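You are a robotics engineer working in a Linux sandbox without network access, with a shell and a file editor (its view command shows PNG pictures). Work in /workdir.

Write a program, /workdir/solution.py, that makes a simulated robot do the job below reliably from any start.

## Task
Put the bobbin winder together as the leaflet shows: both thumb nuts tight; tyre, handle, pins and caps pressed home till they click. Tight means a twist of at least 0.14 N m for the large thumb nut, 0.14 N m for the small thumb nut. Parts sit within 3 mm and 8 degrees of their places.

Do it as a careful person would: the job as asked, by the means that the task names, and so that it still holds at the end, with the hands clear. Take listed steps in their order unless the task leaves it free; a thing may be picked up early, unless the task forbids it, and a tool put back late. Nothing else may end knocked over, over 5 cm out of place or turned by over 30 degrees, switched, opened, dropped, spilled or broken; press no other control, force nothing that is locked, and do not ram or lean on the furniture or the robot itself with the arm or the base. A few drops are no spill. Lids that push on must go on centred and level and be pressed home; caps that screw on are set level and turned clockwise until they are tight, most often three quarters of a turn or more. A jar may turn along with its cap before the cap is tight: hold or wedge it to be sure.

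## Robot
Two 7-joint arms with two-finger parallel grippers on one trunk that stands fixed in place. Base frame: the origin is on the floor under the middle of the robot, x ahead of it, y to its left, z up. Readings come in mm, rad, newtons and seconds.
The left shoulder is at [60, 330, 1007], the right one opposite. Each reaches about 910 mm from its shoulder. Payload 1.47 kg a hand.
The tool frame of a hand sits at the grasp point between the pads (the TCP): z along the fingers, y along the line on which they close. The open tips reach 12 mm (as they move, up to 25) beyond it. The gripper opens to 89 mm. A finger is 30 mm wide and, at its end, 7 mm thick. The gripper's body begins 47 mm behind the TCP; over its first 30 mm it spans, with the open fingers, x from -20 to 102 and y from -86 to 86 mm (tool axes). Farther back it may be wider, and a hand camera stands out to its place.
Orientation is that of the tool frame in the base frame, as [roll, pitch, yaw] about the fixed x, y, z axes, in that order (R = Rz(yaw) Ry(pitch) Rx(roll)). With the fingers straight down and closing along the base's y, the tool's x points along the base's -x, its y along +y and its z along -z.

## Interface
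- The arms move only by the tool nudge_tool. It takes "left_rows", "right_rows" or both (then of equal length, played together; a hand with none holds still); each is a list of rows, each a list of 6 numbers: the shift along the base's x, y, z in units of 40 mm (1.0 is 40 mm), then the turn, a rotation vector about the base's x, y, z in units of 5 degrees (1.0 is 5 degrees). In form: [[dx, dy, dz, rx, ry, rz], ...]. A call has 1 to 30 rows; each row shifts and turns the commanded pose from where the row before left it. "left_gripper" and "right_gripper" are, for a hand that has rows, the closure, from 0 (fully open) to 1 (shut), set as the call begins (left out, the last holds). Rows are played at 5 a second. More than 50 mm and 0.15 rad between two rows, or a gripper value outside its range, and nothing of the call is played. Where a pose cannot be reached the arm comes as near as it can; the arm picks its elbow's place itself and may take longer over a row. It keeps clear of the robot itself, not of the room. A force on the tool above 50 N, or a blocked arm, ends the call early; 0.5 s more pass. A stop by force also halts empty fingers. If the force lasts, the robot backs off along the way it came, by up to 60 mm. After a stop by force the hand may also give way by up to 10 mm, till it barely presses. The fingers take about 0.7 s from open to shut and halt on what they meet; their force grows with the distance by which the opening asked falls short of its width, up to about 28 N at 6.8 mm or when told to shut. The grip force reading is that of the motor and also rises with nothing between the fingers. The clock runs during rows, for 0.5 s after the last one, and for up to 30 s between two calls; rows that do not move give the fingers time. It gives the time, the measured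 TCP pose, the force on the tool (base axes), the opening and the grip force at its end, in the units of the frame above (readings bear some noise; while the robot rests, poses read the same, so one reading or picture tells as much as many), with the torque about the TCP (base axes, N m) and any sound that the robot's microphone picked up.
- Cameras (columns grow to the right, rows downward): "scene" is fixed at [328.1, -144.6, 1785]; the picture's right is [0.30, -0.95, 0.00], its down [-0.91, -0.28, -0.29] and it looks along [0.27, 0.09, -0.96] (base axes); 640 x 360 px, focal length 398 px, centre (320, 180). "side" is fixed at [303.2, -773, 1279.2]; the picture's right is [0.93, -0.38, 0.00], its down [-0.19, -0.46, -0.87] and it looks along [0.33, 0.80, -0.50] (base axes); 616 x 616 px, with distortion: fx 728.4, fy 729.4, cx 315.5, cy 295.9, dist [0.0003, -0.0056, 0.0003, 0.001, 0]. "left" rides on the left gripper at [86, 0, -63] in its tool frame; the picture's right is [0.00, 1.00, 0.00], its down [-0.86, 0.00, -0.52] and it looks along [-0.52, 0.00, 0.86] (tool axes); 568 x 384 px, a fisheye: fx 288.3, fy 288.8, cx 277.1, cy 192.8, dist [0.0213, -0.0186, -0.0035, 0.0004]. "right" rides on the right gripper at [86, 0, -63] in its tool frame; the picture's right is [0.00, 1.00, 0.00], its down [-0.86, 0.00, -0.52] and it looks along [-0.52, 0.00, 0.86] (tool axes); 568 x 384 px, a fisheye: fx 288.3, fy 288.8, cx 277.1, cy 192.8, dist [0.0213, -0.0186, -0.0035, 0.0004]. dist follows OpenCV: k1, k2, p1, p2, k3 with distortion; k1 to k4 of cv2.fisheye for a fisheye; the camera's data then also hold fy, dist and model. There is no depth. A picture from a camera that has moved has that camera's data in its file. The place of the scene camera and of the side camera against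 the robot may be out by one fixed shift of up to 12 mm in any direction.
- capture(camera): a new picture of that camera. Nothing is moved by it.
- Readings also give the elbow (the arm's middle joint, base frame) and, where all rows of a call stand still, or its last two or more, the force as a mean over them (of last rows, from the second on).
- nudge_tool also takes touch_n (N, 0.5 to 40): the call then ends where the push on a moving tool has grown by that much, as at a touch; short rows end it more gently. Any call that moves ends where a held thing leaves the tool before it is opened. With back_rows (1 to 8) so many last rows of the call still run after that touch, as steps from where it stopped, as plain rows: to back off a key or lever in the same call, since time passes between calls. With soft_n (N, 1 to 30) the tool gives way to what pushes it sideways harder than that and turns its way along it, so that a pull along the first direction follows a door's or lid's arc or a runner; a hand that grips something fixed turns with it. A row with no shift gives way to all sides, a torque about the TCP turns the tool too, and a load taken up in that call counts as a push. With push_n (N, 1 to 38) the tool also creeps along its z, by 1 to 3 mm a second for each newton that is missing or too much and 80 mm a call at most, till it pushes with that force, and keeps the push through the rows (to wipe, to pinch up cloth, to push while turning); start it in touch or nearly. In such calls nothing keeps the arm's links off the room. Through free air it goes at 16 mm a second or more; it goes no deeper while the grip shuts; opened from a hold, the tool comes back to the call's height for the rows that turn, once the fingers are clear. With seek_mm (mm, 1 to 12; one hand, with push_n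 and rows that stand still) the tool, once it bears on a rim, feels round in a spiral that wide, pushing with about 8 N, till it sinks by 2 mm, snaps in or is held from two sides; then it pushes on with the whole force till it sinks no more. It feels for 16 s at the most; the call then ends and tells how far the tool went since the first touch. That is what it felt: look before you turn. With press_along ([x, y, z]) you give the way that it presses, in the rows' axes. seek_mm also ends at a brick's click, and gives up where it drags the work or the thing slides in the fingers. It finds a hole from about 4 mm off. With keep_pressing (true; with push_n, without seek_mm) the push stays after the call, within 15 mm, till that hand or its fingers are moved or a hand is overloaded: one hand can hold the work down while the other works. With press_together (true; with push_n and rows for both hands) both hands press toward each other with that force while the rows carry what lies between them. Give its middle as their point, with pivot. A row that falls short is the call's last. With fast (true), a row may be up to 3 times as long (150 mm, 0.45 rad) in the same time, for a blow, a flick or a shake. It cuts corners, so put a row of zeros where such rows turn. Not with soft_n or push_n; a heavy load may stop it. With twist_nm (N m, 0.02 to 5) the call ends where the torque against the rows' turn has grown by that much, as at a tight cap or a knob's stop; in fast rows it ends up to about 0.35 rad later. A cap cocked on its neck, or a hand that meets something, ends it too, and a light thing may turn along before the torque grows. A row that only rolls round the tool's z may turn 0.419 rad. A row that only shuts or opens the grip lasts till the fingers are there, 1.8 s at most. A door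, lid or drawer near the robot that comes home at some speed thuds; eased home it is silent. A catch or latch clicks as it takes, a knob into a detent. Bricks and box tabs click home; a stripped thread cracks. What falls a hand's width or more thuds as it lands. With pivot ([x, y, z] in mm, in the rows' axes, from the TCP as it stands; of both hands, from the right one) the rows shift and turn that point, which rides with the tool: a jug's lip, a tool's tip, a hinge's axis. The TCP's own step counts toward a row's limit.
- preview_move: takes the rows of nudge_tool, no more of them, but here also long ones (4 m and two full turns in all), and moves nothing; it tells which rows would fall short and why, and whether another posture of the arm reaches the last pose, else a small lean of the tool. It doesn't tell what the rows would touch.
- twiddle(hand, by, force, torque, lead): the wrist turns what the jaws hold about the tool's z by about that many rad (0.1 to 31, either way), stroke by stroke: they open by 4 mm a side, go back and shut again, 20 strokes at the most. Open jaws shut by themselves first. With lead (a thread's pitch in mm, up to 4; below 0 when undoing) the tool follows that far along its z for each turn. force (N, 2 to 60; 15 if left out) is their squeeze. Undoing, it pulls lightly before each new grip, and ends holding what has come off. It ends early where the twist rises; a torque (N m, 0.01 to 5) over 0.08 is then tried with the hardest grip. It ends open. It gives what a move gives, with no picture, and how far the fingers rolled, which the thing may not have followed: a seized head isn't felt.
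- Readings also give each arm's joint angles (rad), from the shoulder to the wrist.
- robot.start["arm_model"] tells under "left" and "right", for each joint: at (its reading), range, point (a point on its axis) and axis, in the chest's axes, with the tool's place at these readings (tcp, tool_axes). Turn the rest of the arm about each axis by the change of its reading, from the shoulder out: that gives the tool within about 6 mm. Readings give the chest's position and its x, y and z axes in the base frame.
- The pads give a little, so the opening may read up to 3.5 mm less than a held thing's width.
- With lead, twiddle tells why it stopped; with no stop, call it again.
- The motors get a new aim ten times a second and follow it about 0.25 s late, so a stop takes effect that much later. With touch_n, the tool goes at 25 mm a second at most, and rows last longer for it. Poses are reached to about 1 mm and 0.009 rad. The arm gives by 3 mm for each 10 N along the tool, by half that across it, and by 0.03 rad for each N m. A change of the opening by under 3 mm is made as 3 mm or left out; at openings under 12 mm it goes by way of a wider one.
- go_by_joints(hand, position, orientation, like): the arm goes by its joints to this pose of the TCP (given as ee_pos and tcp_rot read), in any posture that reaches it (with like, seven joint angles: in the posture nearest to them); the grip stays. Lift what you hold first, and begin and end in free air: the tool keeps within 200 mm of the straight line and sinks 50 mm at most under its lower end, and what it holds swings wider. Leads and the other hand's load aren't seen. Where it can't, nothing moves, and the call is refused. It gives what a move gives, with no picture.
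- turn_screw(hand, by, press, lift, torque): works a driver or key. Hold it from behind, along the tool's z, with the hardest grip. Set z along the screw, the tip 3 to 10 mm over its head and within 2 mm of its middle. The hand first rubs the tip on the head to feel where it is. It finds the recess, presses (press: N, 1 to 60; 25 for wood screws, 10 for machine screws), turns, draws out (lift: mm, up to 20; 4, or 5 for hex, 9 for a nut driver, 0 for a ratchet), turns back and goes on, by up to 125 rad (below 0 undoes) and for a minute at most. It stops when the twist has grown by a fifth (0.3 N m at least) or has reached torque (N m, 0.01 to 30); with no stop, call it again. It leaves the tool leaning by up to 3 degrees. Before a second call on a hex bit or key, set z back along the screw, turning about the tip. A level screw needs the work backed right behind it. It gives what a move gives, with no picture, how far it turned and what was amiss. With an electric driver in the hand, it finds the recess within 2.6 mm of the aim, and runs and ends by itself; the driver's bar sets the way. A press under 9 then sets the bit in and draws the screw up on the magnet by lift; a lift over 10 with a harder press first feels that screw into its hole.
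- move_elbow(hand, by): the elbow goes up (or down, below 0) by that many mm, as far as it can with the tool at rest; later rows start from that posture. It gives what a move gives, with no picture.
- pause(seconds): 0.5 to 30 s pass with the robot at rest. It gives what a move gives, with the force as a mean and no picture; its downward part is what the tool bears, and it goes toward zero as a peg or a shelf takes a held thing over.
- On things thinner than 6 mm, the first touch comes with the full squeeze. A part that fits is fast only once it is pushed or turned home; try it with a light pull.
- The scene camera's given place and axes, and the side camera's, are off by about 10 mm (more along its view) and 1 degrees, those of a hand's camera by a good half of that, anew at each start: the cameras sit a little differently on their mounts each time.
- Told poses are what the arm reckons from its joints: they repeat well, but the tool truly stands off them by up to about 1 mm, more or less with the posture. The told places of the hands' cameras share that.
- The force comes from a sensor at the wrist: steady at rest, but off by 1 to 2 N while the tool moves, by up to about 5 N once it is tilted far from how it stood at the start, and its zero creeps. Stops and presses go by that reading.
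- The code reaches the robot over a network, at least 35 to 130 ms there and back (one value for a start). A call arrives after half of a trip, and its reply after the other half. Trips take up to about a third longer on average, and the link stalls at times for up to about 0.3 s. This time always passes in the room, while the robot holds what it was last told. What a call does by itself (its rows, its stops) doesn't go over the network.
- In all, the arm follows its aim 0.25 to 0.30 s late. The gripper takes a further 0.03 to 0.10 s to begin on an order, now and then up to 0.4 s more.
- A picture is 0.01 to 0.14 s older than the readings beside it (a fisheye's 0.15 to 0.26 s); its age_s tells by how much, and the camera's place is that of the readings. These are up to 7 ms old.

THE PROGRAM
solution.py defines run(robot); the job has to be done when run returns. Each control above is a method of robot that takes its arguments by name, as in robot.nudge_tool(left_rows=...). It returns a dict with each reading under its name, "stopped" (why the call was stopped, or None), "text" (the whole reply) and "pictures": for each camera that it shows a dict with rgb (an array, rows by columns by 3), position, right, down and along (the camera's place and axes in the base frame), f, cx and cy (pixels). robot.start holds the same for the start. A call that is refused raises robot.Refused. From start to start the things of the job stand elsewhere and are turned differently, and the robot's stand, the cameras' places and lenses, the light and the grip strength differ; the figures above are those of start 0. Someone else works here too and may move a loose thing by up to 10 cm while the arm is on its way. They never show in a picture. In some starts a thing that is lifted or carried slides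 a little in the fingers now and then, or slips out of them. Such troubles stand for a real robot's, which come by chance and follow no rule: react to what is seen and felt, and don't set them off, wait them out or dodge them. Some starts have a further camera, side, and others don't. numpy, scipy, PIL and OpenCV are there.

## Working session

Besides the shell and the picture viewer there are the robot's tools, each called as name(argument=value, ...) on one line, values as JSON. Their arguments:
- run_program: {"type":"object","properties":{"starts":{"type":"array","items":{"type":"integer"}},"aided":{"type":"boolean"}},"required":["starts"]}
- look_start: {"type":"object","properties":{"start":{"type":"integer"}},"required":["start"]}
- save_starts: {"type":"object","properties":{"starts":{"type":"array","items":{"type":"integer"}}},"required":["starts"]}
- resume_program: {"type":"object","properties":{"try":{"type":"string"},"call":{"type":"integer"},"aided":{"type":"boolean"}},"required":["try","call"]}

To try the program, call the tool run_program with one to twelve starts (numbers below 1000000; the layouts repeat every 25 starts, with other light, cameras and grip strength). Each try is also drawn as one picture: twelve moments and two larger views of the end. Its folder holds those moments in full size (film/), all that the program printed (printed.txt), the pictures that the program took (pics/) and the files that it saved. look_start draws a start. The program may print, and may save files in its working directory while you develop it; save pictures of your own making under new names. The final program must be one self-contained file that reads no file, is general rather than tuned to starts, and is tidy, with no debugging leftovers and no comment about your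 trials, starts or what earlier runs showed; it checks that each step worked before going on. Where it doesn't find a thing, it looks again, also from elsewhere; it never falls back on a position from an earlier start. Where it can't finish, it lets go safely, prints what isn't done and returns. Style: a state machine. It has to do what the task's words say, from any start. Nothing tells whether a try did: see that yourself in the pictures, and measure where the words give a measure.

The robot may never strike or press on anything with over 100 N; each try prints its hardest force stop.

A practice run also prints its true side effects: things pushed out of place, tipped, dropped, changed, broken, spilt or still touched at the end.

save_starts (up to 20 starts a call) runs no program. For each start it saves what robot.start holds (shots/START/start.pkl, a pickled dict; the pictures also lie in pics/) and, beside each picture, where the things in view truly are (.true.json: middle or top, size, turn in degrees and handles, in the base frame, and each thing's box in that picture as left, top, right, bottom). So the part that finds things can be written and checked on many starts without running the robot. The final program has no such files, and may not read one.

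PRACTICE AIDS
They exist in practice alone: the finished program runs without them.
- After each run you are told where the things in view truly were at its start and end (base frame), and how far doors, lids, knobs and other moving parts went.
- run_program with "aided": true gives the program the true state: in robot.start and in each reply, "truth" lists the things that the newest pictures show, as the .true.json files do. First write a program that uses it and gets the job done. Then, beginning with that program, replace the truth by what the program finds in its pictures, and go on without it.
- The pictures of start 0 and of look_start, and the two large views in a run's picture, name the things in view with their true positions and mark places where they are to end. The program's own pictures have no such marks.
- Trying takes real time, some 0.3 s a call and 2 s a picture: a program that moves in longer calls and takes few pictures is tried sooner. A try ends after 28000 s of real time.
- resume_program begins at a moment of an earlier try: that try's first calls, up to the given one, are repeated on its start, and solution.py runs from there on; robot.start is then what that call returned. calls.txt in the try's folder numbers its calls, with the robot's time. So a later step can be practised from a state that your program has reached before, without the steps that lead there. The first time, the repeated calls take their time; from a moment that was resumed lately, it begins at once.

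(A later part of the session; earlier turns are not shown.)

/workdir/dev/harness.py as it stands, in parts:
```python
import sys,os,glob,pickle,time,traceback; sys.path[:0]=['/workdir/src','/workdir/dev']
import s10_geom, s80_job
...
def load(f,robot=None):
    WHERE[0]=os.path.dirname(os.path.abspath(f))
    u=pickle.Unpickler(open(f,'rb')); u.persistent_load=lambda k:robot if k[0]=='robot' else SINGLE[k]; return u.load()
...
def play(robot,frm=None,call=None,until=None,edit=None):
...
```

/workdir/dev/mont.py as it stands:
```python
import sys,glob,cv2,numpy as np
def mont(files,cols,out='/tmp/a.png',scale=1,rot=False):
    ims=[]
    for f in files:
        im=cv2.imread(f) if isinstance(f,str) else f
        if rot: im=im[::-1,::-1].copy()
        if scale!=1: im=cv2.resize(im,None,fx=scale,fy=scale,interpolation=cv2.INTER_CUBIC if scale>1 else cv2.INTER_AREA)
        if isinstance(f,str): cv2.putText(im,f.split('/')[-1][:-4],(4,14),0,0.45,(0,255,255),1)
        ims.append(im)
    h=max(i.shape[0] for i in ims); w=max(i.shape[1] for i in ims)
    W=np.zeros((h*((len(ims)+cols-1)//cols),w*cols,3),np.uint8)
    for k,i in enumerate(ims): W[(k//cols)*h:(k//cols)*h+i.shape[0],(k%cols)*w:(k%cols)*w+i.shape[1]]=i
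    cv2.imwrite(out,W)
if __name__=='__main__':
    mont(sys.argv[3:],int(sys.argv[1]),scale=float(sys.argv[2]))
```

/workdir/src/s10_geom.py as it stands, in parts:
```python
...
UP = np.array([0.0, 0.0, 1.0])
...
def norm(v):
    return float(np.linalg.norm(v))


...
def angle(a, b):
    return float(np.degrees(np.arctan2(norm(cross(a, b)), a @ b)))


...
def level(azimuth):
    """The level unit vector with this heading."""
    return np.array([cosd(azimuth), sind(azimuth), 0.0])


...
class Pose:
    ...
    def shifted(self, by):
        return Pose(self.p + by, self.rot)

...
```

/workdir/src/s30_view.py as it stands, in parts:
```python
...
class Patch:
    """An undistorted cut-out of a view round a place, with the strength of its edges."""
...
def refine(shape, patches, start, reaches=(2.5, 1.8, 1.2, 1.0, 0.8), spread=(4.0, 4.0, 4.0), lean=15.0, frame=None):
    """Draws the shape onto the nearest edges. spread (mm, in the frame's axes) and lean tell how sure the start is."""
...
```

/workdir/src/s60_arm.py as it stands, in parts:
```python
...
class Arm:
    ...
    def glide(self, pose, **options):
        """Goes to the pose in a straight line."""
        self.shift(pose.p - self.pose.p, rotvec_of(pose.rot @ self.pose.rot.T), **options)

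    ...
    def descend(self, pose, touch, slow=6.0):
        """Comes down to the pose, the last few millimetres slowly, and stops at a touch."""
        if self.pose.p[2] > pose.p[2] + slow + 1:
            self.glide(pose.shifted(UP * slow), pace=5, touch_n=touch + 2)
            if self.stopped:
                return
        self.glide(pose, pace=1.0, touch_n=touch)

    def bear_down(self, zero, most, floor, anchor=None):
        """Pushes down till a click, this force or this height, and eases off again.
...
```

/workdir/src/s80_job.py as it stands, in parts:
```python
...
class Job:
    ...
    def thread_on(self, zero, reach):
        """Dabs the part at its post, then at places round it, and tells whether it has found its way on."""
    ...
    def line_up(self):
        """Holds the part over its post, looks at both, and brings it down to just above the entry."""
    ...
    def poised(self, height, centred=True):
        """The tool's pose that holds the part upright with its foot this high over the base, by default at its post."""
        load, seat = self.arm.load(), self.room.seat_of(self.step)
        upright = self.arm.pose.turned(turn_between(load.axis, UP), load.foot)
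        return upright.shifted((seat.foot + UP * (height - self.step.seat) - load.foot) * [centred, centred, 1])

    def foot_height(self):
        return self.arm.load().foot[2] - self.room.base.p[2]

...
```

resume_program(try="029_start28", call=1315, aided=true)

```text
start 28: the program ran to its end; ended at 2120 s after 230 calls; force stops 0; side effects: winder spool is still touched; picture: runs/031_start28/film.png
truly, at the start (base frame, mm): brass spacer middle [613.0, -12.0, 745.0], turned 63.0 degrees; brass spacer middle [830.0, 112.0, 745.0], turned 41.0 degrees; bobbin spindle middle [623.0, 107.0, 761.0], turned -121.0 degrees; brass bobbin middle [594.0, -350.0, 746.0], turned 106.0 degrees; drive wheel middle [720.0, -304.0, 761.0], turned -160.0 degrees; tension disc middle [598.0, 289.0, 758.0], turned -88.0 degrees; tension disc middle [596.0, 349.0, 758.0], turned -88.0 degrees; tension spring middle [747.0, 321.0, 754.0], turned 114.0 degrees; felt pad middle [672.0, 306.0, 758.0], turned -88.0 degrees; cotton spool middle [765.0, 379.0, 769.0], turned -88.0 degrees; rubber tyre middle [522.0, -289.0, 744.0], turned -13.0 degrees; bobbin cap middle [672.0, -160.0, 755.0], turned -90.0 degrees; large thumb nut middle [679.0, -394.0, 747.0], turned -112.0 degrees; crank handle middle [609.0, 60.0, 748.0], turned -99.0 degrees; small thumb nut middle [634.0, 543.0, 746.0], turned -7.0 degrees; spool pin middle [781.0, 250.0, 751.0], turned -29.0 degrees
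truly, at the end (base frame, mm): brass spacer middle [737.0, 91.0, 761.0], turned 71.0 degrees; bobbin spindle middle [737.0, 91.0, 787.0], turned -137.0 degrees; brass bobbin middle [738.0, 91.0, 793.0], turned 136.0 degrees; drive wheel middle [737.0, 31.0, 779.0], turned -90.0 degrees; tension disc middle [705.0, 148.0, 773.0], turned 99.0 degrees; tension disc middle [705.0, 148.0, 768.0], turned -13.0 degrees; tension spring middle [705.0, 148.0, 782.0], turned 25.0 degrees; felt pad middle [769.0, 192.0, 780.0], turned -120.0 degrees; cotton spool middle [767.0, 183.0, 803.0], turned -117.0 degrees; rubber tyre middle [737.0, 91.0, 773.0], turned 16.0 degrees; bobbin cap middle [672.0, -160.0, 755.0], turned -90.0 degrees; large thumb nut middle [737.0, 30.0, 798.0], turned -65.0 degrees; crank handle middle [737.0, -2.0, 796.0], turned -166.0 degrees; small thumb nut middle [705.0, 148.0, 794.0], turned -14.0 degrees; spool pin middle [767.0, 183.0, 795.0], turned 143.0 degrees; spool cap middle [670.0, 376.0, 754.0], turned -88.0 degrees
```

```bash
cd /workdir; cut -c1-250 runs/031_start28/out.txt | grep -v "'touch_n': 6"
```

```text
   base 60 [737.09  90.41 755.82] 0.08
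   held [ 0.17 -0.23 -0.15] 0.3 m 0.62 slid [-0.01 -0.19 -0.51] 0.5 m 0.62
[{'name': 'felt pad', 'centre': [765.0, 182.0, 780.0], 'size': [34.0, 32.0, 4.0], 'yaw': -95.0, 'tilt': 4, 'foot_top_z': [777.0, 784.0]}]
   T start [('felt pad', []), ('spool pin', [])]
    #1322 foot [30.7 92.1 78.8] F [0.  0.9 0.2] w 27.7 {'touch_n': 4} stopped in row 8 (left hand): TOUCH
    #1324 foot [30.  91.9 78.7] F [-0.6  1.5  5.9] w 27.7  
    #1325 foot [30.4 92.1 78.8] F [-0.8  0.9  8.5] w 27.7  
    #1329 foot [32.1 91.3 78.9] F [-0.2  1.1  0.2] w 27.7 {'touch_n': 4} stopped in row 7 (left hand): TOUCH
    #1331 foot [31.8 91.2 78.9] F [0.5 1.  5.8] w 27.7  
    #1332 foot [32.3 91.3 78.9] F [0.  0.6 7.7] w 27.7  
    #1336 foot [31.1 93.1 78.8] F [ 0.2  1.6 -0.2] w 27.7 {'touch_n': 4} stopped in row 7 (left hand): TOUCH
    #1338 foot [31.4 93.  78.8] F [-0.2  1.2  5.9] w 27.7  
    #1339 foot [31.1 93.  78.7] F [0.3 1.3 6.5] w 27.7  
    #1343 foot [30.  93.6 79. ] F [0.1 1.2 0.1] w 27.7 {'touch_n': 4} stopped in row 7 (left hand): TOUCH
    #1345 foot [30.5 93.6 79.1] F [-0.2  0.2  5.9] w 27.7  
    #1346 foot [30.  93.6 79. ] F [-0.6  1.2  7.3] w 27.7  
    #1350 foot [28.9 92.  78.7] F [-0.5  0.9  3. ] w 27.7 {'touch_n': 4} 
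    #1353 foot [30.8 91.  78.9] F [-0.2  0.8  3. ] w 27.7 {'touch_n': 4} 
    #1356 foot [31.4 89.9 78.9] F [-0.1  0.8  0.2] w 27.7 {'touch_n': 4} stopped in row 8 (left hand): TOUCH
    #1358 foot [31.  89.9 78.9] F [0.4 0.9 5.5] w 27.7  
    #1359 foot [31.4 89.9 78.9] F [0.  0.9 7.7] w 27.7  
    #1363 foot [30.1 91.7 78.6] F [-0.2  0.9  0.5] w 27.7 {'touch_n': 4} stopped in row 7 (left hand): TOUCH
    #1365 foot [30.  91.6 78.6] F [-0.1  0.4  5.7] w 27.7  
    #1366 foot [30.3 91.7 78.6] F [-0.2  0.3  7.5] w 27.7  
    #1370 foot [32.6 92.1 78.9] F [0.  1.2 0.1] w 27.7 {'touch_n': 4} stopped in row 8 (left hand): TOUCH
    #1372 foot [33.1 92.  78.9] F [-0.1  0.1  5.8] w 27.7  
    #1373 foot [33.1 92.1 78.9] F [-0.1  0.6  7.4] w 27.7  
    #1377 foot [32.2 93.1 78.8] F [ 0.   0.7 -0.6] w 27.7 {'touch_n': 4} stopped in row 7 (left hand): TOUCH
    #1379 foot [32.5 92.9 78.8] F [-0.6  0.6  6. ] w 27.7  
    #1380 foot [32.4 93.  78.7] F [0.1 0.3 8.1] w 27.7  
    #1384 foot [32.  94.2 78.8] F [-0.2  1.3  2.9] w 27.7 {'touch_n': 4} 
    #1387 foot [30.6 93.9 78.7] F [0.  1.1 2.8] w 27.7 {'touch_n': 4} 
    #1390 foot [29.4 93.4 78.7] F [-0.5  1.   3.2] w 27.7 {'touch_n': 4} 
    #1393 foot [26.7 92.2 75.6] F [-0.1 -0.7 -1.1] w 27.7 {'touch_n': 4} 
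   T on [('felt pad', []), ('spool pin', [])]
    #1396 foot [30.  92.4 25.8] F [ 0.  -0.5  0.1] w 27.7 {'touch_n': 4} stopped in row 9 (left hand): TOUCH
   T down [-0.4 -0.5  0. ] [('felt pad', []), ('spool pin', [])]
    #1399 foot [30.  92.3 25.9] F [-0.1  0.8 -0.1] w 27.7 {'touch_n': 4} stopped in row 10 (left hand): TOUCH
   T down [0. 0. 0.] [('felt pad', []), ('spool pin', [])]
    #1402 foot [31.3 90.8 26.3] F [-0.3  1.   0.7] w 27.7 {'touch_n': 4} stopped in row 9 (left hand): TOUCH
   T down [ 0.9 -2.1  0. ] [('felt pad', []), ('spool pin', [])]
    #1405 foot [28.4 91.2 26.1] F [0.4 0.9 0.7] w 27.7 {'touch_n': 4} stopped in row 9 (left hand): TOUCH
   T down [-1.4 -1.1  0. ] [('felt pad', []), ('spool pin', [])]
    #1408 foot [27.8 91.3 26.2] F [0.4 1.7 0. ] w 27.7 {'touch_n': 4} stopped in row 9 (left hand): TOUCH
   T down [-2.3 -0.6  0. ] [('felt pad', []), ('spool pin', [])]
    #1411 foot [29.6 91.1 26.2] F [ 0.   1.  -0.2] w 27.7 {'touch_n': 4} stopped in row 9 (left hand): TOUCH
   T down [ 0. -0.  0.] [('felt pad', []), ('spool pin', [])]
    #1414 foot [30. 92. 26.] F [-1.7  0.6  2.6] w 27.7 {'touch_n': 4} 
   T down [ 0.1 -0.1  0. ] [('felt pad', []), ('spool pin', [])]
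    #1417 foot [30.1 91.8 25.9] F [-1.3  0.9  2. ] w 27.7 {'touch_n': 4} 
   T down [-0.1 -0.4  0. ] [('felt pad', []), ('spool pin', [])]
    #1420 foot [30.3 91.2 26.2] F [0.1 0.9 0.1] w 27.7 {'touch_n': 4} stopped in row 10 (left hand): TOUCH
   T down [ 0.9 -1.   0. ] [('felt pad', []), ('spool pin', [])]
    #1423 foot [30.1 92.  25.9] F [-0.5 -1.   0.6] w 27.7 {'touch_n': 4} stopped in row 10 (left hand): TOUCH
   T down [-0.3  1.   0. ] [('felt pad', []), ('spool pin', [])]
    #1426 foot [30.6 92.2 25.7] F [-0.2 -1.9 -0.5] w 27.7 {'touch_n': 4} stopped in row 12 (left hand): TOUCH
   T down [0.3 0.1 0. ] [('felt pad', []), ('spool pin', [])]
    #1429 foot [29.5 92.4 25.8] F [-0.3 -0.7  2.1] w 27.7 {'touch_n': 4} 
   T down [-0.8 -1.4  0. ] [('felt pad', []), ('spool pin', [])]
    #1432 foot [28.9 91.9 25.9] F [-0.4  1.1  1.8] w 27.7 {'touch_n': 4} 
   T down [-0.7 -0.6  0. ] [('felt pad', []), ('spool pin', [])]
    #1433 foot [28.7 91.7 25.9] F [0.2 0.9 6. ] w 27.7  
    #1434 foot [28.7 91.7 25.9] F [-0.9  1.1  8.5] w 27.7  
   T pushed [('felt pad', []), ('spool pin', [])]
    #1438 foot [31.4 91.9 25.5] F [-1.3  1.1  2.8] w 27.7 {'touch_n': 4} 
   T down [ 2.5 -0.   0. ] [('felt pad', []), ('spool pin', [])]
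    #1439 foot [31.5 91.8 25.4] F [-1.4  0.6  5.9] w 27.7  
    #1440 foot [31.4 91.7 25.4] F [-1.3  0.8  8. ] w 27.7  
   T pushed [('felt pad', []), ('spool pin', [])]
    #1444 foot [30.5 91.8 25.7] F [-0.2  0.4  0.4] w 27.7 {'touch_n': 4} stopped in row 10 (left hand): TOUCH
   T down [-0.6 -1.5  0. ] [('felt pad', []), ('spool pin', [])]
    #1446 foot [30.5 91.8 25.6] F [-1.9  1.1  6.7] w 27.7  
    #1447 foot [30.5 92.  25.3] F [-1.1  0.8  7.9] w 27.7  
   T pushed [('felt pad', []), ('spool pin', [])]
    #1451 foot [30.5 91.4 25.6] F [-0.8  1.3  2.6] w 27.7 {'touch_n': 4} 
   T down [-0.4 -0.9  0. ] [('felt pad', []), ('spool pin', [])]
    #1452 foot [30.3 91.4 25.6] F [0.5 0.7 5.4] w 27.7  
    #1453 foot [30.3 91.4 25.5] F [-1.   1.5  8.9] w 27.7  
   T pushed [('felt pad', []), ('spool pin', [])]
    #1457 foot [30.6 92.1 25.3] F [-1.5 -1.5  3.2] w 27.7 {'touch_n': 4} 
   T down [1.2 1.4 0. ] [('felt pad', []), ('spool pin', [])]
    #1458 foot [30.2 92.2 25.4] F [-0.3 -0.9  6.5] w 27.7  
    #1459 foot [30.2 92.3 25.3] F [-0.8 -1.   7.8] w 27.7  
   T pushed [('felt pad', []), ('spool pin', [])]
    #1463 foot [29.5 92.8 25.4] F [ 0.6 -0.1  0.4] w 27.7 {'touch_n': 4} stopped in row 10 (left hand): TOUCH
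   T down [-0.8 -0.1  0. ] [('felt pad', []), ('spool pin', [])]
    #1465 foot [29.6 92.8 25.4] F [-1.6 -0.1  6.9] w 27.7  
    #1466 foot [29.5 92.8 25.4] F [-0.1 -0.2  7. ] w 27.7  
    #1467 foot [29.7 92.7 25.4] F [0.8 1.  8.7] w 27.7  
   T pushed [('felt pad', []), ('spool pin', [])]
    #1471 foot [27.8 92.9 25.8] F [1.8 0.1 2.7] w 27.7 {'touch_n': 4} 
   T down [-2.2  0.2  0. ] [('felt pad', []), ('spool pin', [])]
    #1472 foot [28.  92.9 25.7] F [-1.1  0.6  7.8] w 27.7  
   T pushed [('felt pad', []), ('spool pin', [])]
    #1476 foot [28.7 92.2 25.7] F [-0.3  1.3  0.6] w 27.7 {'touch_n': 4} stopped in row 11 (left hand): TOUCH
   T down [ 0.8 -0.4  0. ] [('felt pad', []), ('spool pin', [])]
    #1478 foot [28.7 92.2 25.6] F [-0.6  0.9  6. ] w 27.7  
    #1479 foot [28.7 92.2 25.6] F [-1.4  1.1  8.5] w 27.7  
   T pushed [('felt pad', []), ('spool pin', [])]
    #1483 foot [29.8 92.1 25.8] F [-0.9  1.3  2.2] w 27.7 {'touch_n': 4} 
   T down [-0.7 -0.3  0. ] [('felt pad', []), ('spool pin', [])]
    #1484 foot [29.8 92.  25.7] F [-2.1  0.9  7.6] w 27.7  
   T pushed [('felt pad', []), ('spool pin', [])]
    #1488 foot [29.1 91.9 25.4] F [0.5 1.1 0.1] w 27.7 {'touch_n': 4} stopped in row 10 (left hand): TOUCH
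   T down [-0.7 -0.5  0. ] [('felt pad', []), ('spool pin', [])]
    #1490 foot [29.4 91.9 25.4] F [-2.   1.8  6.7] w 27.7  
    #1491 foot [29.5 91.8 25.3] F [-0.9  1.1  8.4] w 27.7  
   T pushed [('felt pad', []), ('spool pin', [])]
    #1495 foot [28.3 92.5 25.6] F [ 0.7 -0.2  0. ] w 27.7 {'touch_n': 4} stopped in row 9 (left hand): TOUCH
   T down [-1.7  1.4  0. ] [('felt pad', []), ('spool pin', [])]
    #1497 foot [28.7 92.6 25.5] F [-1.3  0.   7. ] w 27.4  
    #1498 foot [28.7 92.5 25.5] F [-0.8  0.8  7.7] w 27.4  
   T pushed [('felt pad', []), ('spool pin', [])]
    #1502 foot [30.5 92.4 25.5] F [-0.2 -1.1 -0.9] w 27.4 {'touch_n': 4} stopped in row 13 (left hand): TOUCH
   T down [0.2 1.5 0. ] [('felt pad', []), ('spool pin', [])]
    #1505 foot [30.4 92.5 25.5] F [-0.7 -0.8  5.9] w 27.4  
    #1506 foot [30.3 92.5 25.4] F [-1.8 -0.7  8. ] w 27.4  
   T pushed [('felt pad', []), ('spool pin', [])]
```

```bash
cd /workdir && cat > solution.py <<'E'
import sys; sys.path.insert(0,'/workdir/dev')
from harness import *
def run(robot):
    def edit(job,state):
        arm,step=job.arm,job.step
        def truth(tag):
            t=robot.capture(camera='scene')['truth']
            f=[x for x in t if x['name']=='felt pad']
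            print('   T',tag,[(x['centre'],x['tilt'],x['yaw']) for x in t if x['name'] in ('felt pad','spool pin')])
            if f and norm(np.array(f[0]['centre'][:2])-[767,182.3])>5: raise SystemExit
        arm.clicked=False; zero=job.line_up(); truth('start')
        shift=arm.shift
        def shifting(*a,**k):
            shift(*a,**k)
            if k.get('touch_n')==4 or k.get('pace')==2.5: truth('  z%.1f F%s'%(job.foot_height(),arm.force))
        arm.shift=shifting
        assert job.thread_on(zero,3.2) or job.thread_on(zero,2.8); truth('on')
        rng=np.random.default_rng(1)
        for i in range(12):
            off=level(rng.uniform(0,360))*rng.uniform(0,2.5)
            arm.glide(job.poised(45).shifted(off),pace=5); truth('at 45 %s'%off.round(1))
            arm.descend(job.poised(step.seat-3,False),4,9)
        raise SystemExit
    try: play(robot,frm=(29,28),call=1315,edit=edit)
    except SystemExit: pass
E
```

```text
(no output)
```

resume_program(try="029_start28", call=1315, aided=true)

```text
start 28: the program ran to its end; ended at 1989 s after 133 calls; force stops 0; side effects: winder spool is still touched; picture: runs/032_start28/film.png
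truly, at the start (base frame, mm): brass spacer middle [613.0, -12.0, 745.0], turned 63.0 degrees; brass spacer middle [830.0, 112.0, 745.0], turned 41.0 degrees; bobbin spindle middle [623.0, 107.0, 761.0], turned -121.0 degrees; brass bobbin middle [594.0, -350.0, 746.0], turned 106.0 degrees; drive wheel middle [720.0, -304.0, 761.0], turned -160.0 degrees; tension disc middle [598.0, 289.0, 758.0], turned -88.0 degrees; tension disc middle [596.0, 349.0, 758.0], turned -88.0 degrees; tension spring middle [747.0, 321.0, 754.0], turned 114.0 degrees; felt pad middle [672.0, 306.0, 758.0], turned -88.0 degrees; cotton spool middle [765.0, 379.0, 769.0], turned -88.0 degrees; rubber tyre middle [522.0, -289.0, 744.0], turned -13.0 degrees; bobbin cap middle [672.0, -160.0, 755.0], turned -90.0 degrees; large thumb nut middle [679.0, -394.0, 747.0], turned -112.0 degrees; crank handle middle [609.0, 60.0, 748.0], turned -99.0 degrees; small thumb nut middle [634.0, 543.0, 746.0], turned -7.0 degrees; spool pin middle [781.0, 250.0, 751.0], turned -29.0 degrees
truly, at the end (base frame, mm): brass spacer middle [737.0, 91.0, 761.0], turned 71.0 degrees; bobbin spindle middle [737.0, 91.0, 787.0], turned -137.0 degrees; brass bobbin middle [738.0, 91.0, 793.0], turned 136.0 degrees; drive wheel middle [737.0, 31.0, 779.0], turned -90.0 degrees; tension disc middle [705.0, 148.0, 773.0], turned 99.0 degrees; tension disc middle [705.0, 148.0, 768.0], turned -13.0 degrees; tension spring middle [705.0, 148.0, 782.0], turned 25.0 degrees; felt pad middle [766.0, 183.0, 780.0], turned -95.0 degrees; cotton spool middle [765.0, 183.0, 804.0], turned -114.0 degrees; rubber tyre middle [737.0, 91.0, 773.0], turned 16.0 degrees; bobbin cap middle [672.0, -160.0, 755.0], turned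 -90.0 degrees; large thumb nut middle [737.0, 30.0, 798.0], turned -65.0 degrees; crank handle middle [737.0, -2.0, 796.0], turned -166.0 degrees; small thumb nut middle [705.0, 148.0, 794.0], turned -15.0 degrees; spool pin middle [766.0, 183.0, 796.0], turned 143.0 degrees; spool cap middle [670.0, 376.0, 754.0], turned -88.0 degrees
```

```bash
cd /workdir; ls runs | tail -3; grep "   T" $(ls -d runs/* | tail -1)/out.txt | cut -c1-170
```

```text
030_start28
031_start28
032_start28
   T start [([765.0, 182.0, 780.0], 4, -95.0), ([765.0, 182.0, 796.0], 4, 143.0)]
   T   z78.9 F[0.  1.1 0.5] [([765.0, 182.0, 780.0], 4, -95.0), ([765.0, 182.0, 796.0], 4, 143.0)]
   T   z79.0 F[0.1 1.4 2.5] [([765.0, 182.0, 780.0], 4, -95.0), ([765.0, 182.0, 796.0], 4, 143.0)]
   T   z79.1 F[0.  0.6 5.5] [([765.0, 182.0, 780.0], 4, -95.0), ([765.0, 182.0, 796.0], 4, 143.0)]
   T   z79.1 F[-0.5  0.9  8.6] [([765.0, 182.0, 780.0], 4, -95.0), ([765.0, 182.0, 796.0], 4, 143.0)]
   T   z78.9 F[-0.5  1.1  0.6] [([765.0, 182.0, 780.0], 4, -95.0), ([765.0, 182.0, 796.0], 4, 143.0)]
   T   z78.9 F[-0.4  1.2  2.5] [([765.0, 182.0, 780.0], 3, -95.0), ([765.0, 182.0, 796.0], 3, 143.0)]
   T   z79.1 F[-0.2  1.2  6.4] [([765.0, 182.0, 780.0], 4, -95.0), ([765.0, 182.0, 796.0], 4, 143.0)]
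   T   z79.1 F[-0.3  0.6  8.5] [([765.0, 182.0, 780.0], 4, -95.0), ([765.0, 182.0, 796.0], 4, 143.0)]
   T   z79.1 F[-0.3  0.9  3. ] [([765.0, 182.0, 780.0], 3, -95.0), ([765.0, 182.0, 796.0], 3, 143.0)]
   T   z79.0 F[-0.1  1.3  3.1] [([765.0, 182.0, 780.0], 3, -95.0), ([765.0, 182.0, 796.0], 3, 143.0)]
   T   z78.8 F[0.1 1.  0.3] [([765.0, 182.0, 780.0], 3, -95.0), ([765.0, 182.0, 796.0], 3, 143.0)]
   T   z78.8 F[-0.2  1.1  2.6] [([766.0, 182.0, 780.0], 3, -95.0), ([765.0, 182.0, 796.0], 3, 143.0)]
   T   z78.9 F[-0.3  1.4  6. ] [([765.0, 182.0, 780.0], 3, -95.0), ([765.0, 182.0, 796.0], 3, 143.0)]
   T   z79.0 F[-0.7  0.8  7.6] [([765.0, 182.0, 780.0], 3, -95.0), ([765.0, 182.0, 796.0], 3, 143.0)]
   T   z79.0 F[0.1 1.  0.4] [([765.0, 182.0, 780.0], 4, -95.0), ([765.0, 182.0, 796.0], 4, 143.0)]
   T   z79.2 F[-0.5  1.2  2.6] [([765.0, 182.0, 780.0], 3, -95.0), ([765.0, 182.0, 796.0], 3, 143.0)]
   T   z79.1 F[-0.5  0.7  6.4] [([765.0, 182.0, 780.0], 3, -95.0), ([765.0, 182.0, 796.0], 3, 143.0)]
   T   z79.1 F[0.  0.4 7.5] [([765.0, 182.0, 780.0], 4, -95.0), ([765.0, 182.0, 796.0], 4, 143.0)]
   T   z78.8 F[0.  0.9 0.2] [([765.0, 182.0, 780.0], 3, -95.0), ([765.0, 182.0, 796.0], 3, 143.0)]
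   T   z78.8 F[-0.5  1.2  2.3] [([765.0, 182.0, 780.0], 3, -95.0), ([765.0, 182.0, 796.0], 3, 143.0)]
   T   z78.7 F[-0.6  1.3  6.3] [([765.0, 182.0, 780.0], 3, -95.0), ([765.0, 182.0, 796.0], 3, 143.0)]
   T   z78.8 F[-0.7  1.3  8.7] [([765.0, 182.0, 780.0], 3, -95.0), ([765.0, 182.0, 796.0], 3, 143.0)]
   T   z74.7 F[-0.3  0.9 -0.8] [([766.0, 182.0, 780.0], 3, -95.0), ([765.0, 182.0, 796.0], 3, 143.0)]
   T on [([766.0, 182.0, 780.0], 3, -95.0), ([765.0, 182.0, 796.0], 3, 143.0)]
   T at 45 [-2.4 -0.2  0. ] [([765.0, 182.0, 780.0], 3, -95.0), ([765.0, 182.0, 796.0], 3, 143.0)]
   T   z26.2 F[0.3 1.6 0.1] [([766.0, 183.0, 781.0], 2, -94.0), ([765.0, 182.0, 796.0], 3, 143.0)]
   T at 45 [1.5 1.9 0. ] [([767.0, 183.0, 780.0], 0, -94.0), ([767.0, 182.0, 796.0], 0, 143.0)]
   T   z26.3 F[-1.8 -1.5  2.9] [([768.0, 182.0, 781.0], 0, -94.0), ([768.0, 182.0, 796.0], 1, 143.0)]
   T at 45 [-0.4  1.   0. ] [([767.0, 182.0, 780.0], 2, -94.0), ([766.0, 183.0, 796.0], 2, 143.0)]
   T   z26.4 F[ 0.2 -2.6  3. ] [([766.0, 182.0, 781.0], 0, -94.0), ([766.0, 183.0, 796.0], 2, 143.0)]
   T at 45 [ 0.5 -0.9  0. ] [([767.0, 182.0, 780.0], 1, -94.0), ([767.0, 183.0, 796.0], 1, 143.0)]
   T   z26.3 F[-0.4  0.8 -0.2] [([767.0, 183.0, 780.0], 2, -94.0), ([766.0, 183.0, 796.0], 2, 143.0)]
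   T at 45 [-0.1 -0.   0. ] [([767.0, 183.0, 780.0], 1, -94.0), ([767.0, 183.0, 796.0], 1, 143.0)]
   T   z26.3 F[ 0.   0.6 -0.3] [([767.0, 183.0, 780.0], 1, -94.0), ([767.0, 183.0, 796.0], 1, 143.0)]
   T at 45 [ 0.  -1.3  0. ] [([767.0, 183.0, 780.0], 1, -94.0), ([767.0, 182.0, 796.0], 1, 143.0)]
   T   z26.2 F[-0.5  1.5  0.5] [([767.0, 183.0, 780.0], 1, -94.0), ([766.0, 182.0, 796.0], 1, 143.0)]
   T at 45 [-0.9  1.7  0. ] [([767.0, 183.0, 780.0], 1, -94.0), ([766.0, 182.0, 796.0], 1, 143.0)]
   T   z26.2 F[-0.2 -1.6  2.3] [([767.0, 182.0, 780.0], 1, -94.0), ([766.0, 183.0, 796.0], 1, 143.0)]
   T at 45 [-0.4  1.1  0. ] [([766.0, 182.0, 780.0], 2, -92.0), ([766.0, 183.0, 796.0], 2, 143.0)]
   T   z26.2 F[ 0.8 -2.  -0.5] [([766.0, 182.0, 780.0], 2, -93.0), ([766.0, 183.0, 796.0], 2, 143.0)]
   T at 45 [0.7 0.8 0. ] [([766.0, 182.0, 780.0], 1, -93.0), ([767.0, 183.0, 796.0], 1, 143.0)]
   T   z26.3 F[ 0.1 -2.   0.1] [([767.0, 182.0, 780.0], 1, -93.0), ([767.0, 183.0, 796.0], 1, 143.0)]
   T at 45 [0.2 0.6 0. ] [([766.0, 182.0, 780.0], 2, -94.0), ([766.0, 183.0, 796.0], 2, 143.0)]
   T   z26.3 F[-0.1 -1.2 -0.1] [([767.0, 182.0, 780.0], 1, -94.0), ([767.0, 183.0, 796.0], 2, 143.0)]
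   T at 45 [ 0.  -0.7  0. ] [([767.0, 183.0, 780.0], 1, -95.0), ([767.0, 183.0, 796.0], 1, 143.0)]
   T   z26.3 F[ 0.   0.  -0.4] [([767.0, 183.0, 780.0], 0, -95.0), ([768.0, 182.0, 795.0], 1, 143.0)]
   T at 45 [-2.4  0.2  0. ] [([766.0, 183.0, 780.0], 3, -95.0), ([766.0, 183.0, 795.0], 3, 143.0)]
   T   z26.1 F[0.4 0.5 0.3] [([766.0, 183.0, 780.0], 1, -95.0), ([766.0, 183.0, 796.0], 2, 143.0)]
```

```bash
cd /workdir && cat > solution.py <<'E'
import sys; sys.path.insert(0,'/workdir/dev')
from harness import *
def run(robot):
    def edit(job,state):
        arm,step=job.arm,job.step
        def truth(tag):
            t=robot.capture(camera='scene')['truth']
            f=[x for x in t if x['name']=='felt pad']
            print('   T',tag,[(x['centre'],x['tilt'],x['yaw']) for x in t if x['name'] in ('felt pad','spool pin')])
            if f and norm(np.array(f[0]['centre'][:2])-[767,182.3])>5: raise SystemExit
        arm.clicked=False; zero=job.line_up(); truth('start')
        assert job.thread_on(zero,2.8) or job.thread_on(zero,3.2); truth('on')
        rng=np.random.default_rng(2)
        for i in range(30):
            off=level(rng.uniform(0,360))*rng.uniform(0,2.5)
            arm.glide(job.poised(45).shifted(off),pace=5); truth('at 45 %s'%off.round(1))
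            arm.descend(job.poised(step.seat-3,False),4,9); truth('  z%.1f F%s'%(job.foot_height(),arm.force))
            if i%3==2: arm.bear_down(zero,8,0); truth('pushed')
        raise SystemExit
    try: play(robot,frm=(29,28),call=1315,edit=edit)
    except SystemExit: pass
E
```

```text
(no output)
```

resume_program(try="029_start28", call=1315, aided=true)

```text
start 28: the program ran to its end; ended at 2109 s after 235 calls; force stops 0; side effects: winder spool is still touched; picture: runs/033_start28/film.png
truly, at the start (base frame, mm): brass spacer middle [613.0, -12.0, 745.0], turned 63.0 degrees; brass spacer middle [830.0, 112.0, 745.0], turned 41.0 degrees; bobbin spindle middle [623.0, 107.0, 761.0], turned -121.0 degrees; brass bobbin middle [594.0, -350.0, 746.0], turned 106.0 degrees; drive wheel middle [720.0, -304.0, 761.0], turned -160.0 degrees; tension disc middle [598.0, 289.0, 758.0], turned -88.0 degrees; tension disc middle [596.0, 349.0, 758.0], turned -88.0 degrees; tension spring middle [747.0, 321.0, 754.0], turned 114.0 degrees; felt pad middle [672.0, 306.0, 758.0], turned -88.0 degrees; cotton spool middle [765.0, 379.0, 769.0], turned -88.0 degrees; rubber tyre middle [522.0, -289.0, 744.0], turned -13.0 degrees; bobbin cap middle [672.0, -160.0, 755.0], turned -90.0 degrees; large thumb nut middle [679.0, -394.0, 747.0], turned -112.0 degrees; crank handle middle [609.0, 60.0, 748.0], turned -99.0 degrees; small thumb nut middle [634.0, 543.0, 746.0], turned -7.0 degrees; spool pin middle [781.0, 250.0, 751.0], turned -29.0 degrees
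truly, at the end (base frame, mm): brass spacer middle [737.0, 91.0, 761.0], turned 71.0 degrees; bobbin spindle middle [737.0, 91.0, 787.0], turned -137.0 degrees; brass bobbin middle [738.0, 91.0, 793.0], turned 136.0 degrees; drive wheel middle [737.0, 31.0, 779.0], turned -90.0 degrees; tension disc middle [705.0, 148.0, 773.0], turned 99.0 degrees; tension disc middle [705.0, 148.0, 768.0], turned -13.0 degrees; tension spring middle [705.0, 148.0, 782.0], turned 25.0 degrees; felt pad middle [766.0, 182.0, 780.0], turned -92.0 degrees; cotton spool middle [767.0, 183.0, 804.0], turned -119.0 degrees; rubber tyre middle [737.0, 91.0, 773.0], turned 16.0 degrees; bobbin cap middle [672.0, -160.0, 755.0], turned -90.0 degrees; large thumb nut middle [737.0, 30.0, 798.0], turned -65.0 degrees; crank handle middle [737.0, -2.0, 796.0], turned -166.0 degrees; small thumb nut middle [705.0, 148.0, 794.0], turned -14.0 degrees; spool pin middle [766.0, 183.0, 795.0], turned 144.0 degrees; spool cap middle [670.0, 376.0, 754.0], turned -88.0 degrees
```

```bash
cd /workdir; f=$(ls -d runs/* | tail -1)/out.txt; grep -c "   T" $f; tail -12 $f | cut -c1-170
```

```text
72
   T   z26.0 F[-0.4  0.2  1. ] [([766.0, 182.0, 780.0], 2, -92.0), ([766.0, 183.0, 795.0], 2, 144.0)]
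   T at 45 [-1.6 -1.   0. ] [([766.0, 182.0, 780.0], 2, -92.0), ([766.0, 183.0, 795.0], 2, 144.0)]
    #1471 foot [27.7 92.  31.9] F [ 0.4  1.2 -0.9] w 26.6 {'touch_n': 6} 
    #1472 foot [27.9 91.7 26. ] F [0.4 1.5 2.2] w 26.6 {'touch_n': 4} 
   T   z26.0 F[0.4 1.5 2.2] [([766.0, 182.0, 780.0], 2, -92.0), ([766.0, 182.0, 795.0], 2, 144.0)]
   T at 45 [-0.4  0.3  0. ] [([766.0, 182.0, 780.0], 1, -92.0), ([767.0, 182.0, 795.0], 1, 144.0)]
    #1474 foot [29.2 92.4 31.5] F [-0.2  0.8 -0.5] w 26.6 {'touch_n': 6} 
    #1475 foot [29.1 92.7 25.8] F [-1.1  1.   2.1] w 26.6 {'touch_n': 4} 
   T   z25.8 F[-1.1  1.   2.1] [([766.0, 182.0, 780.0], 2, -92.0), ([766.0, 182.0, 795.0], 1, 144.0)]
    #1476 foot [29.2 92.6 25.7] F [-2.5  1.6  7. ] w 26.6  
    #1477 foot [29.1 92.6 25.7] F [-1.4  1.1  8. ] w 26.6  
   T pushed [([766.0, 182.0, 780.0], 1, -92.0), ([766.0, 183.0, 795.0], 1, 144.0)]
```

```bash
cd /workdir && cat > dev/t21.py <<'E'
import sys; sys.path.insert(0,'/workdir/dev')
from harness import *
for run in sys.argv[1:]:
  for d in sorted(glob.glob('/workdir/runs/%03d_start*/'%int(run)),key=lambda s:int(s.split('start')[-1][:-1])):
    last={}
    for f in sorted(glob.glob(d+'ck/verify_*.pkl')):
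        room,step,seat,views=load(f); last[step.kind]=(room,step,seat,views)
    out=[]
    for kind in (HANDLE,GUIDE,SPOOL,BOBBIN_CAP,SPOOL_CAP):
        if kind not in last: continue
        room,step,seat,views=last[kind]; P=[Patch(v,seat.centre,seat.shape.size+12) for v in views]
        fits=[refine(seat.shape,P,Fit(seat.centre+o,UP),spread=(2,2,1),lean=2) for o in [np.zeros(3)]+[2.5*level(y) for y in range(0,360,60)]]
        ft=max(fits,key=lambda f:f.evidence)
        out.append('%s %.1f z%.1f t%.1f'%(kind.name[-9:],norm((ft.centre-seat.centre)[:2]),(ft.centre-seat.centre)[2],angle(ft.axis,UP)))
    print(d[-8:],' | '.join(out))
E
python dev/t21.py 24 26 29
```

```text
_start0/ nk handle 0.3 z0.3 t0.5
_start1/ nk handle 0.4 z0.4 t0.3 | ead guide 1.1 z-0.4 t0.8 | ton spool 0.9 z0.4 t0.7 | obbin cap 0.6 z1.3 t1.0 | spool cap 0.3 z1.1 t0.6
_start2/ nk handle 0.6 z0.4 t0.2 | ead guide 0.8 z-0.8 t0.7 | ton spool 0.5 z-0.9 t0.5 | obbin cap 1.1 z1.2 t0.7 | spool cap 0.4 z0.2 t0.3
_start3/ nk handle 0.4 z0.3 t0.3 | ead guide 0.7 z-1.6 t1.1 | ton spool 0.8 z0.4 t0.5 | obbin cap 1.3 z0.9 t1.9 | spool cap 0.9 z1.3 t0.5
_start4/ nk handle 0.5 z0.4 t0.3 | ead guide 0.5 z-0.0 t1.7 | ton spool 0.2 z0.4 t0.4 | obbin cap 0.7 z1.8 t1.1 | spool cap 1.0 z1.2 t0.6
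_start5/ nk handle 0.6 z0.4 t0.2 | ead guide 0.5 z-0.2 t2.9 | ton spool 1.9 z0.1 t2.3 | obbin cap 0.2 z1.1 t0.4 | spool cap 0.7 z1.7 t0.6
_start6/ nk handle 0.6 z0.4 t0.2 | ead guide 0.8 z-1.0 t0.4 | ton spool 0.8 z-0.0 t0.4 | obbin cap 0.7 z1.4 t0.8 | spool cap 0.5 z1.1 t0.7
_start7/ nk handle 0.3 z0.8 t0.6 | ead guide 0.8 z0.0 t2.7 | ton spool 0.4 z-0.2 t0.5 | obbin cap 0.3 z1.5 t0.7 | spool cap 1.1 z1.1 t1.1
_start8/ nk handle 0.3 z0.5 t0.5 | ead guide 1.0 z-0.9 t0.0 | ton spool 1.3 z-0.3 t0.5 | obbin cap 0.2 z1.0 t2.1 | spool cap 0.5 z0.8 t0.7
_start9/ nk handle 0.2 z0.4 t0.3
start10/ nk handle 0.5 z0.4 t0.4 | ead guide 1.0 z0.0 t1.9 | ton spool 1.4 z-0.0 t0.5 | obbin cap 0.3 z1.2 t0.8 | spool cap 0.8 z1.0 t0.5
start11/ nk handle 0.2 z0.4 t0.2 | ead guide 1.6 z-0.2 t0.9 | ton spool 1.0 z0.3 t1.2 | obbin cap 1.1 z1.0 t1.5 | spool cap 0.4 z1.2 t0.4
start25/ nk handle 0.5 z0.9 t0.6 | ead guide 0.4 z-0.4 t1.5 | ton spool 0.0 z-0.0 t0.3 | obbin cap 0.5 z1.1 t1.5 | spool cap 0.3 z1.0 t0.4
start26/ nk handle 0.4 z0.4 t0.6 | ead guide 0.7 z-0.3 t2.3 | ton spool 0.3 z0.2 t0.5 | obbin cap 0.9 z1.5 t0.8 | spool cap 0.6 z1.0 t0.1
start27/ nk handle 0.3 z0.4 t0.2 | ead guide 1.2 z0.0 t1.9 | ton spool 0.4 z0.2 t0.3 | obbin cap 0.5 z1.4 t1.0 | spool cap 0.6 z1.1 t1.0
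start28/ nk handle 0.5 z0.3 t0.5 | ead guide 0.8 z-0.5 t1.0 | ton spool 1.4 z0.7 t2.0 | obbin cap 0.4 z0.6 t1.6 | spool cap 0.6 z0.7 t0.5
start29/ nk handle 0.9 z0.7 t0.8 | ead guide 0.4 z-0.5 t1.7 | ton spool 0.7 z0.3 t0.3 | obbin cap 0.7 z1.3 t0.8 | spool cap 0.4 z1.4 t0.5
start30/ nk handle 0.4 z0.6 t0.4 | ead guide 1.1 z-0.2 t2.1 | ton spool 1.0 z-0.2 t0.8 | obbin cap 0.3 z1.2 t0.7 | spool cap 1.0 z0.8 t0.5
start31/ nk handle 0.5 z0.2 t0.1 | ead guide 0.6 z-0.6 t3.1 | ton spool 0.3 z0.0 t0.4 | obbin cap 0.8 z1.2 t0.8 | spool cap 1.1 z0.9 t0.4
start32/ nk handle 0.4 z0.3 t0.5 | ead guide 0.7 z-0.7 t0.7 | ton spool 0.2 z0.1 t0.3 | obbin cap 0.7 z1.5 t0.5 | spool cap 0.4 z1.2 t0.5
start33/ nk handle 0.2 z0.6 t0.2 | ead guide 1.3 z-0.5 t0.3 | ton spool 1.0 z0.0 t0.4 | obbin cap 1.0 z1.5 t1.1 | spool cap 0.4 z1.0 t1.1
start34/ nk handle 0.4 z0.5 t0.5 | ead guide 0.6 z-0.2 t1.7 | ton spool 1.1 z0.5 t1.2 | obbin cap 0.7 z0.9 t1.9 | spool cap 0.7 z1.1 t1.0
start35/ nk handle 0.1 z0.3 t0.6 | ead guide 0.7 z-0.3 t1.4 | ton spool 1.4 z0.6 t1.2 | obbin cap 1.0 z1.3 t0.8 | spool cap 1.3 z1.5 t1.1
start36/ nk handle 0.3 z0.0 t0.2 | ead guide 1.4 z-0.1 t2.3 | ton spool 0.3 z0.2 t0.3 | obbin cap 1.0 z1.1 t1.7 | spool cap 1.0 z1.3 t0.3
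```

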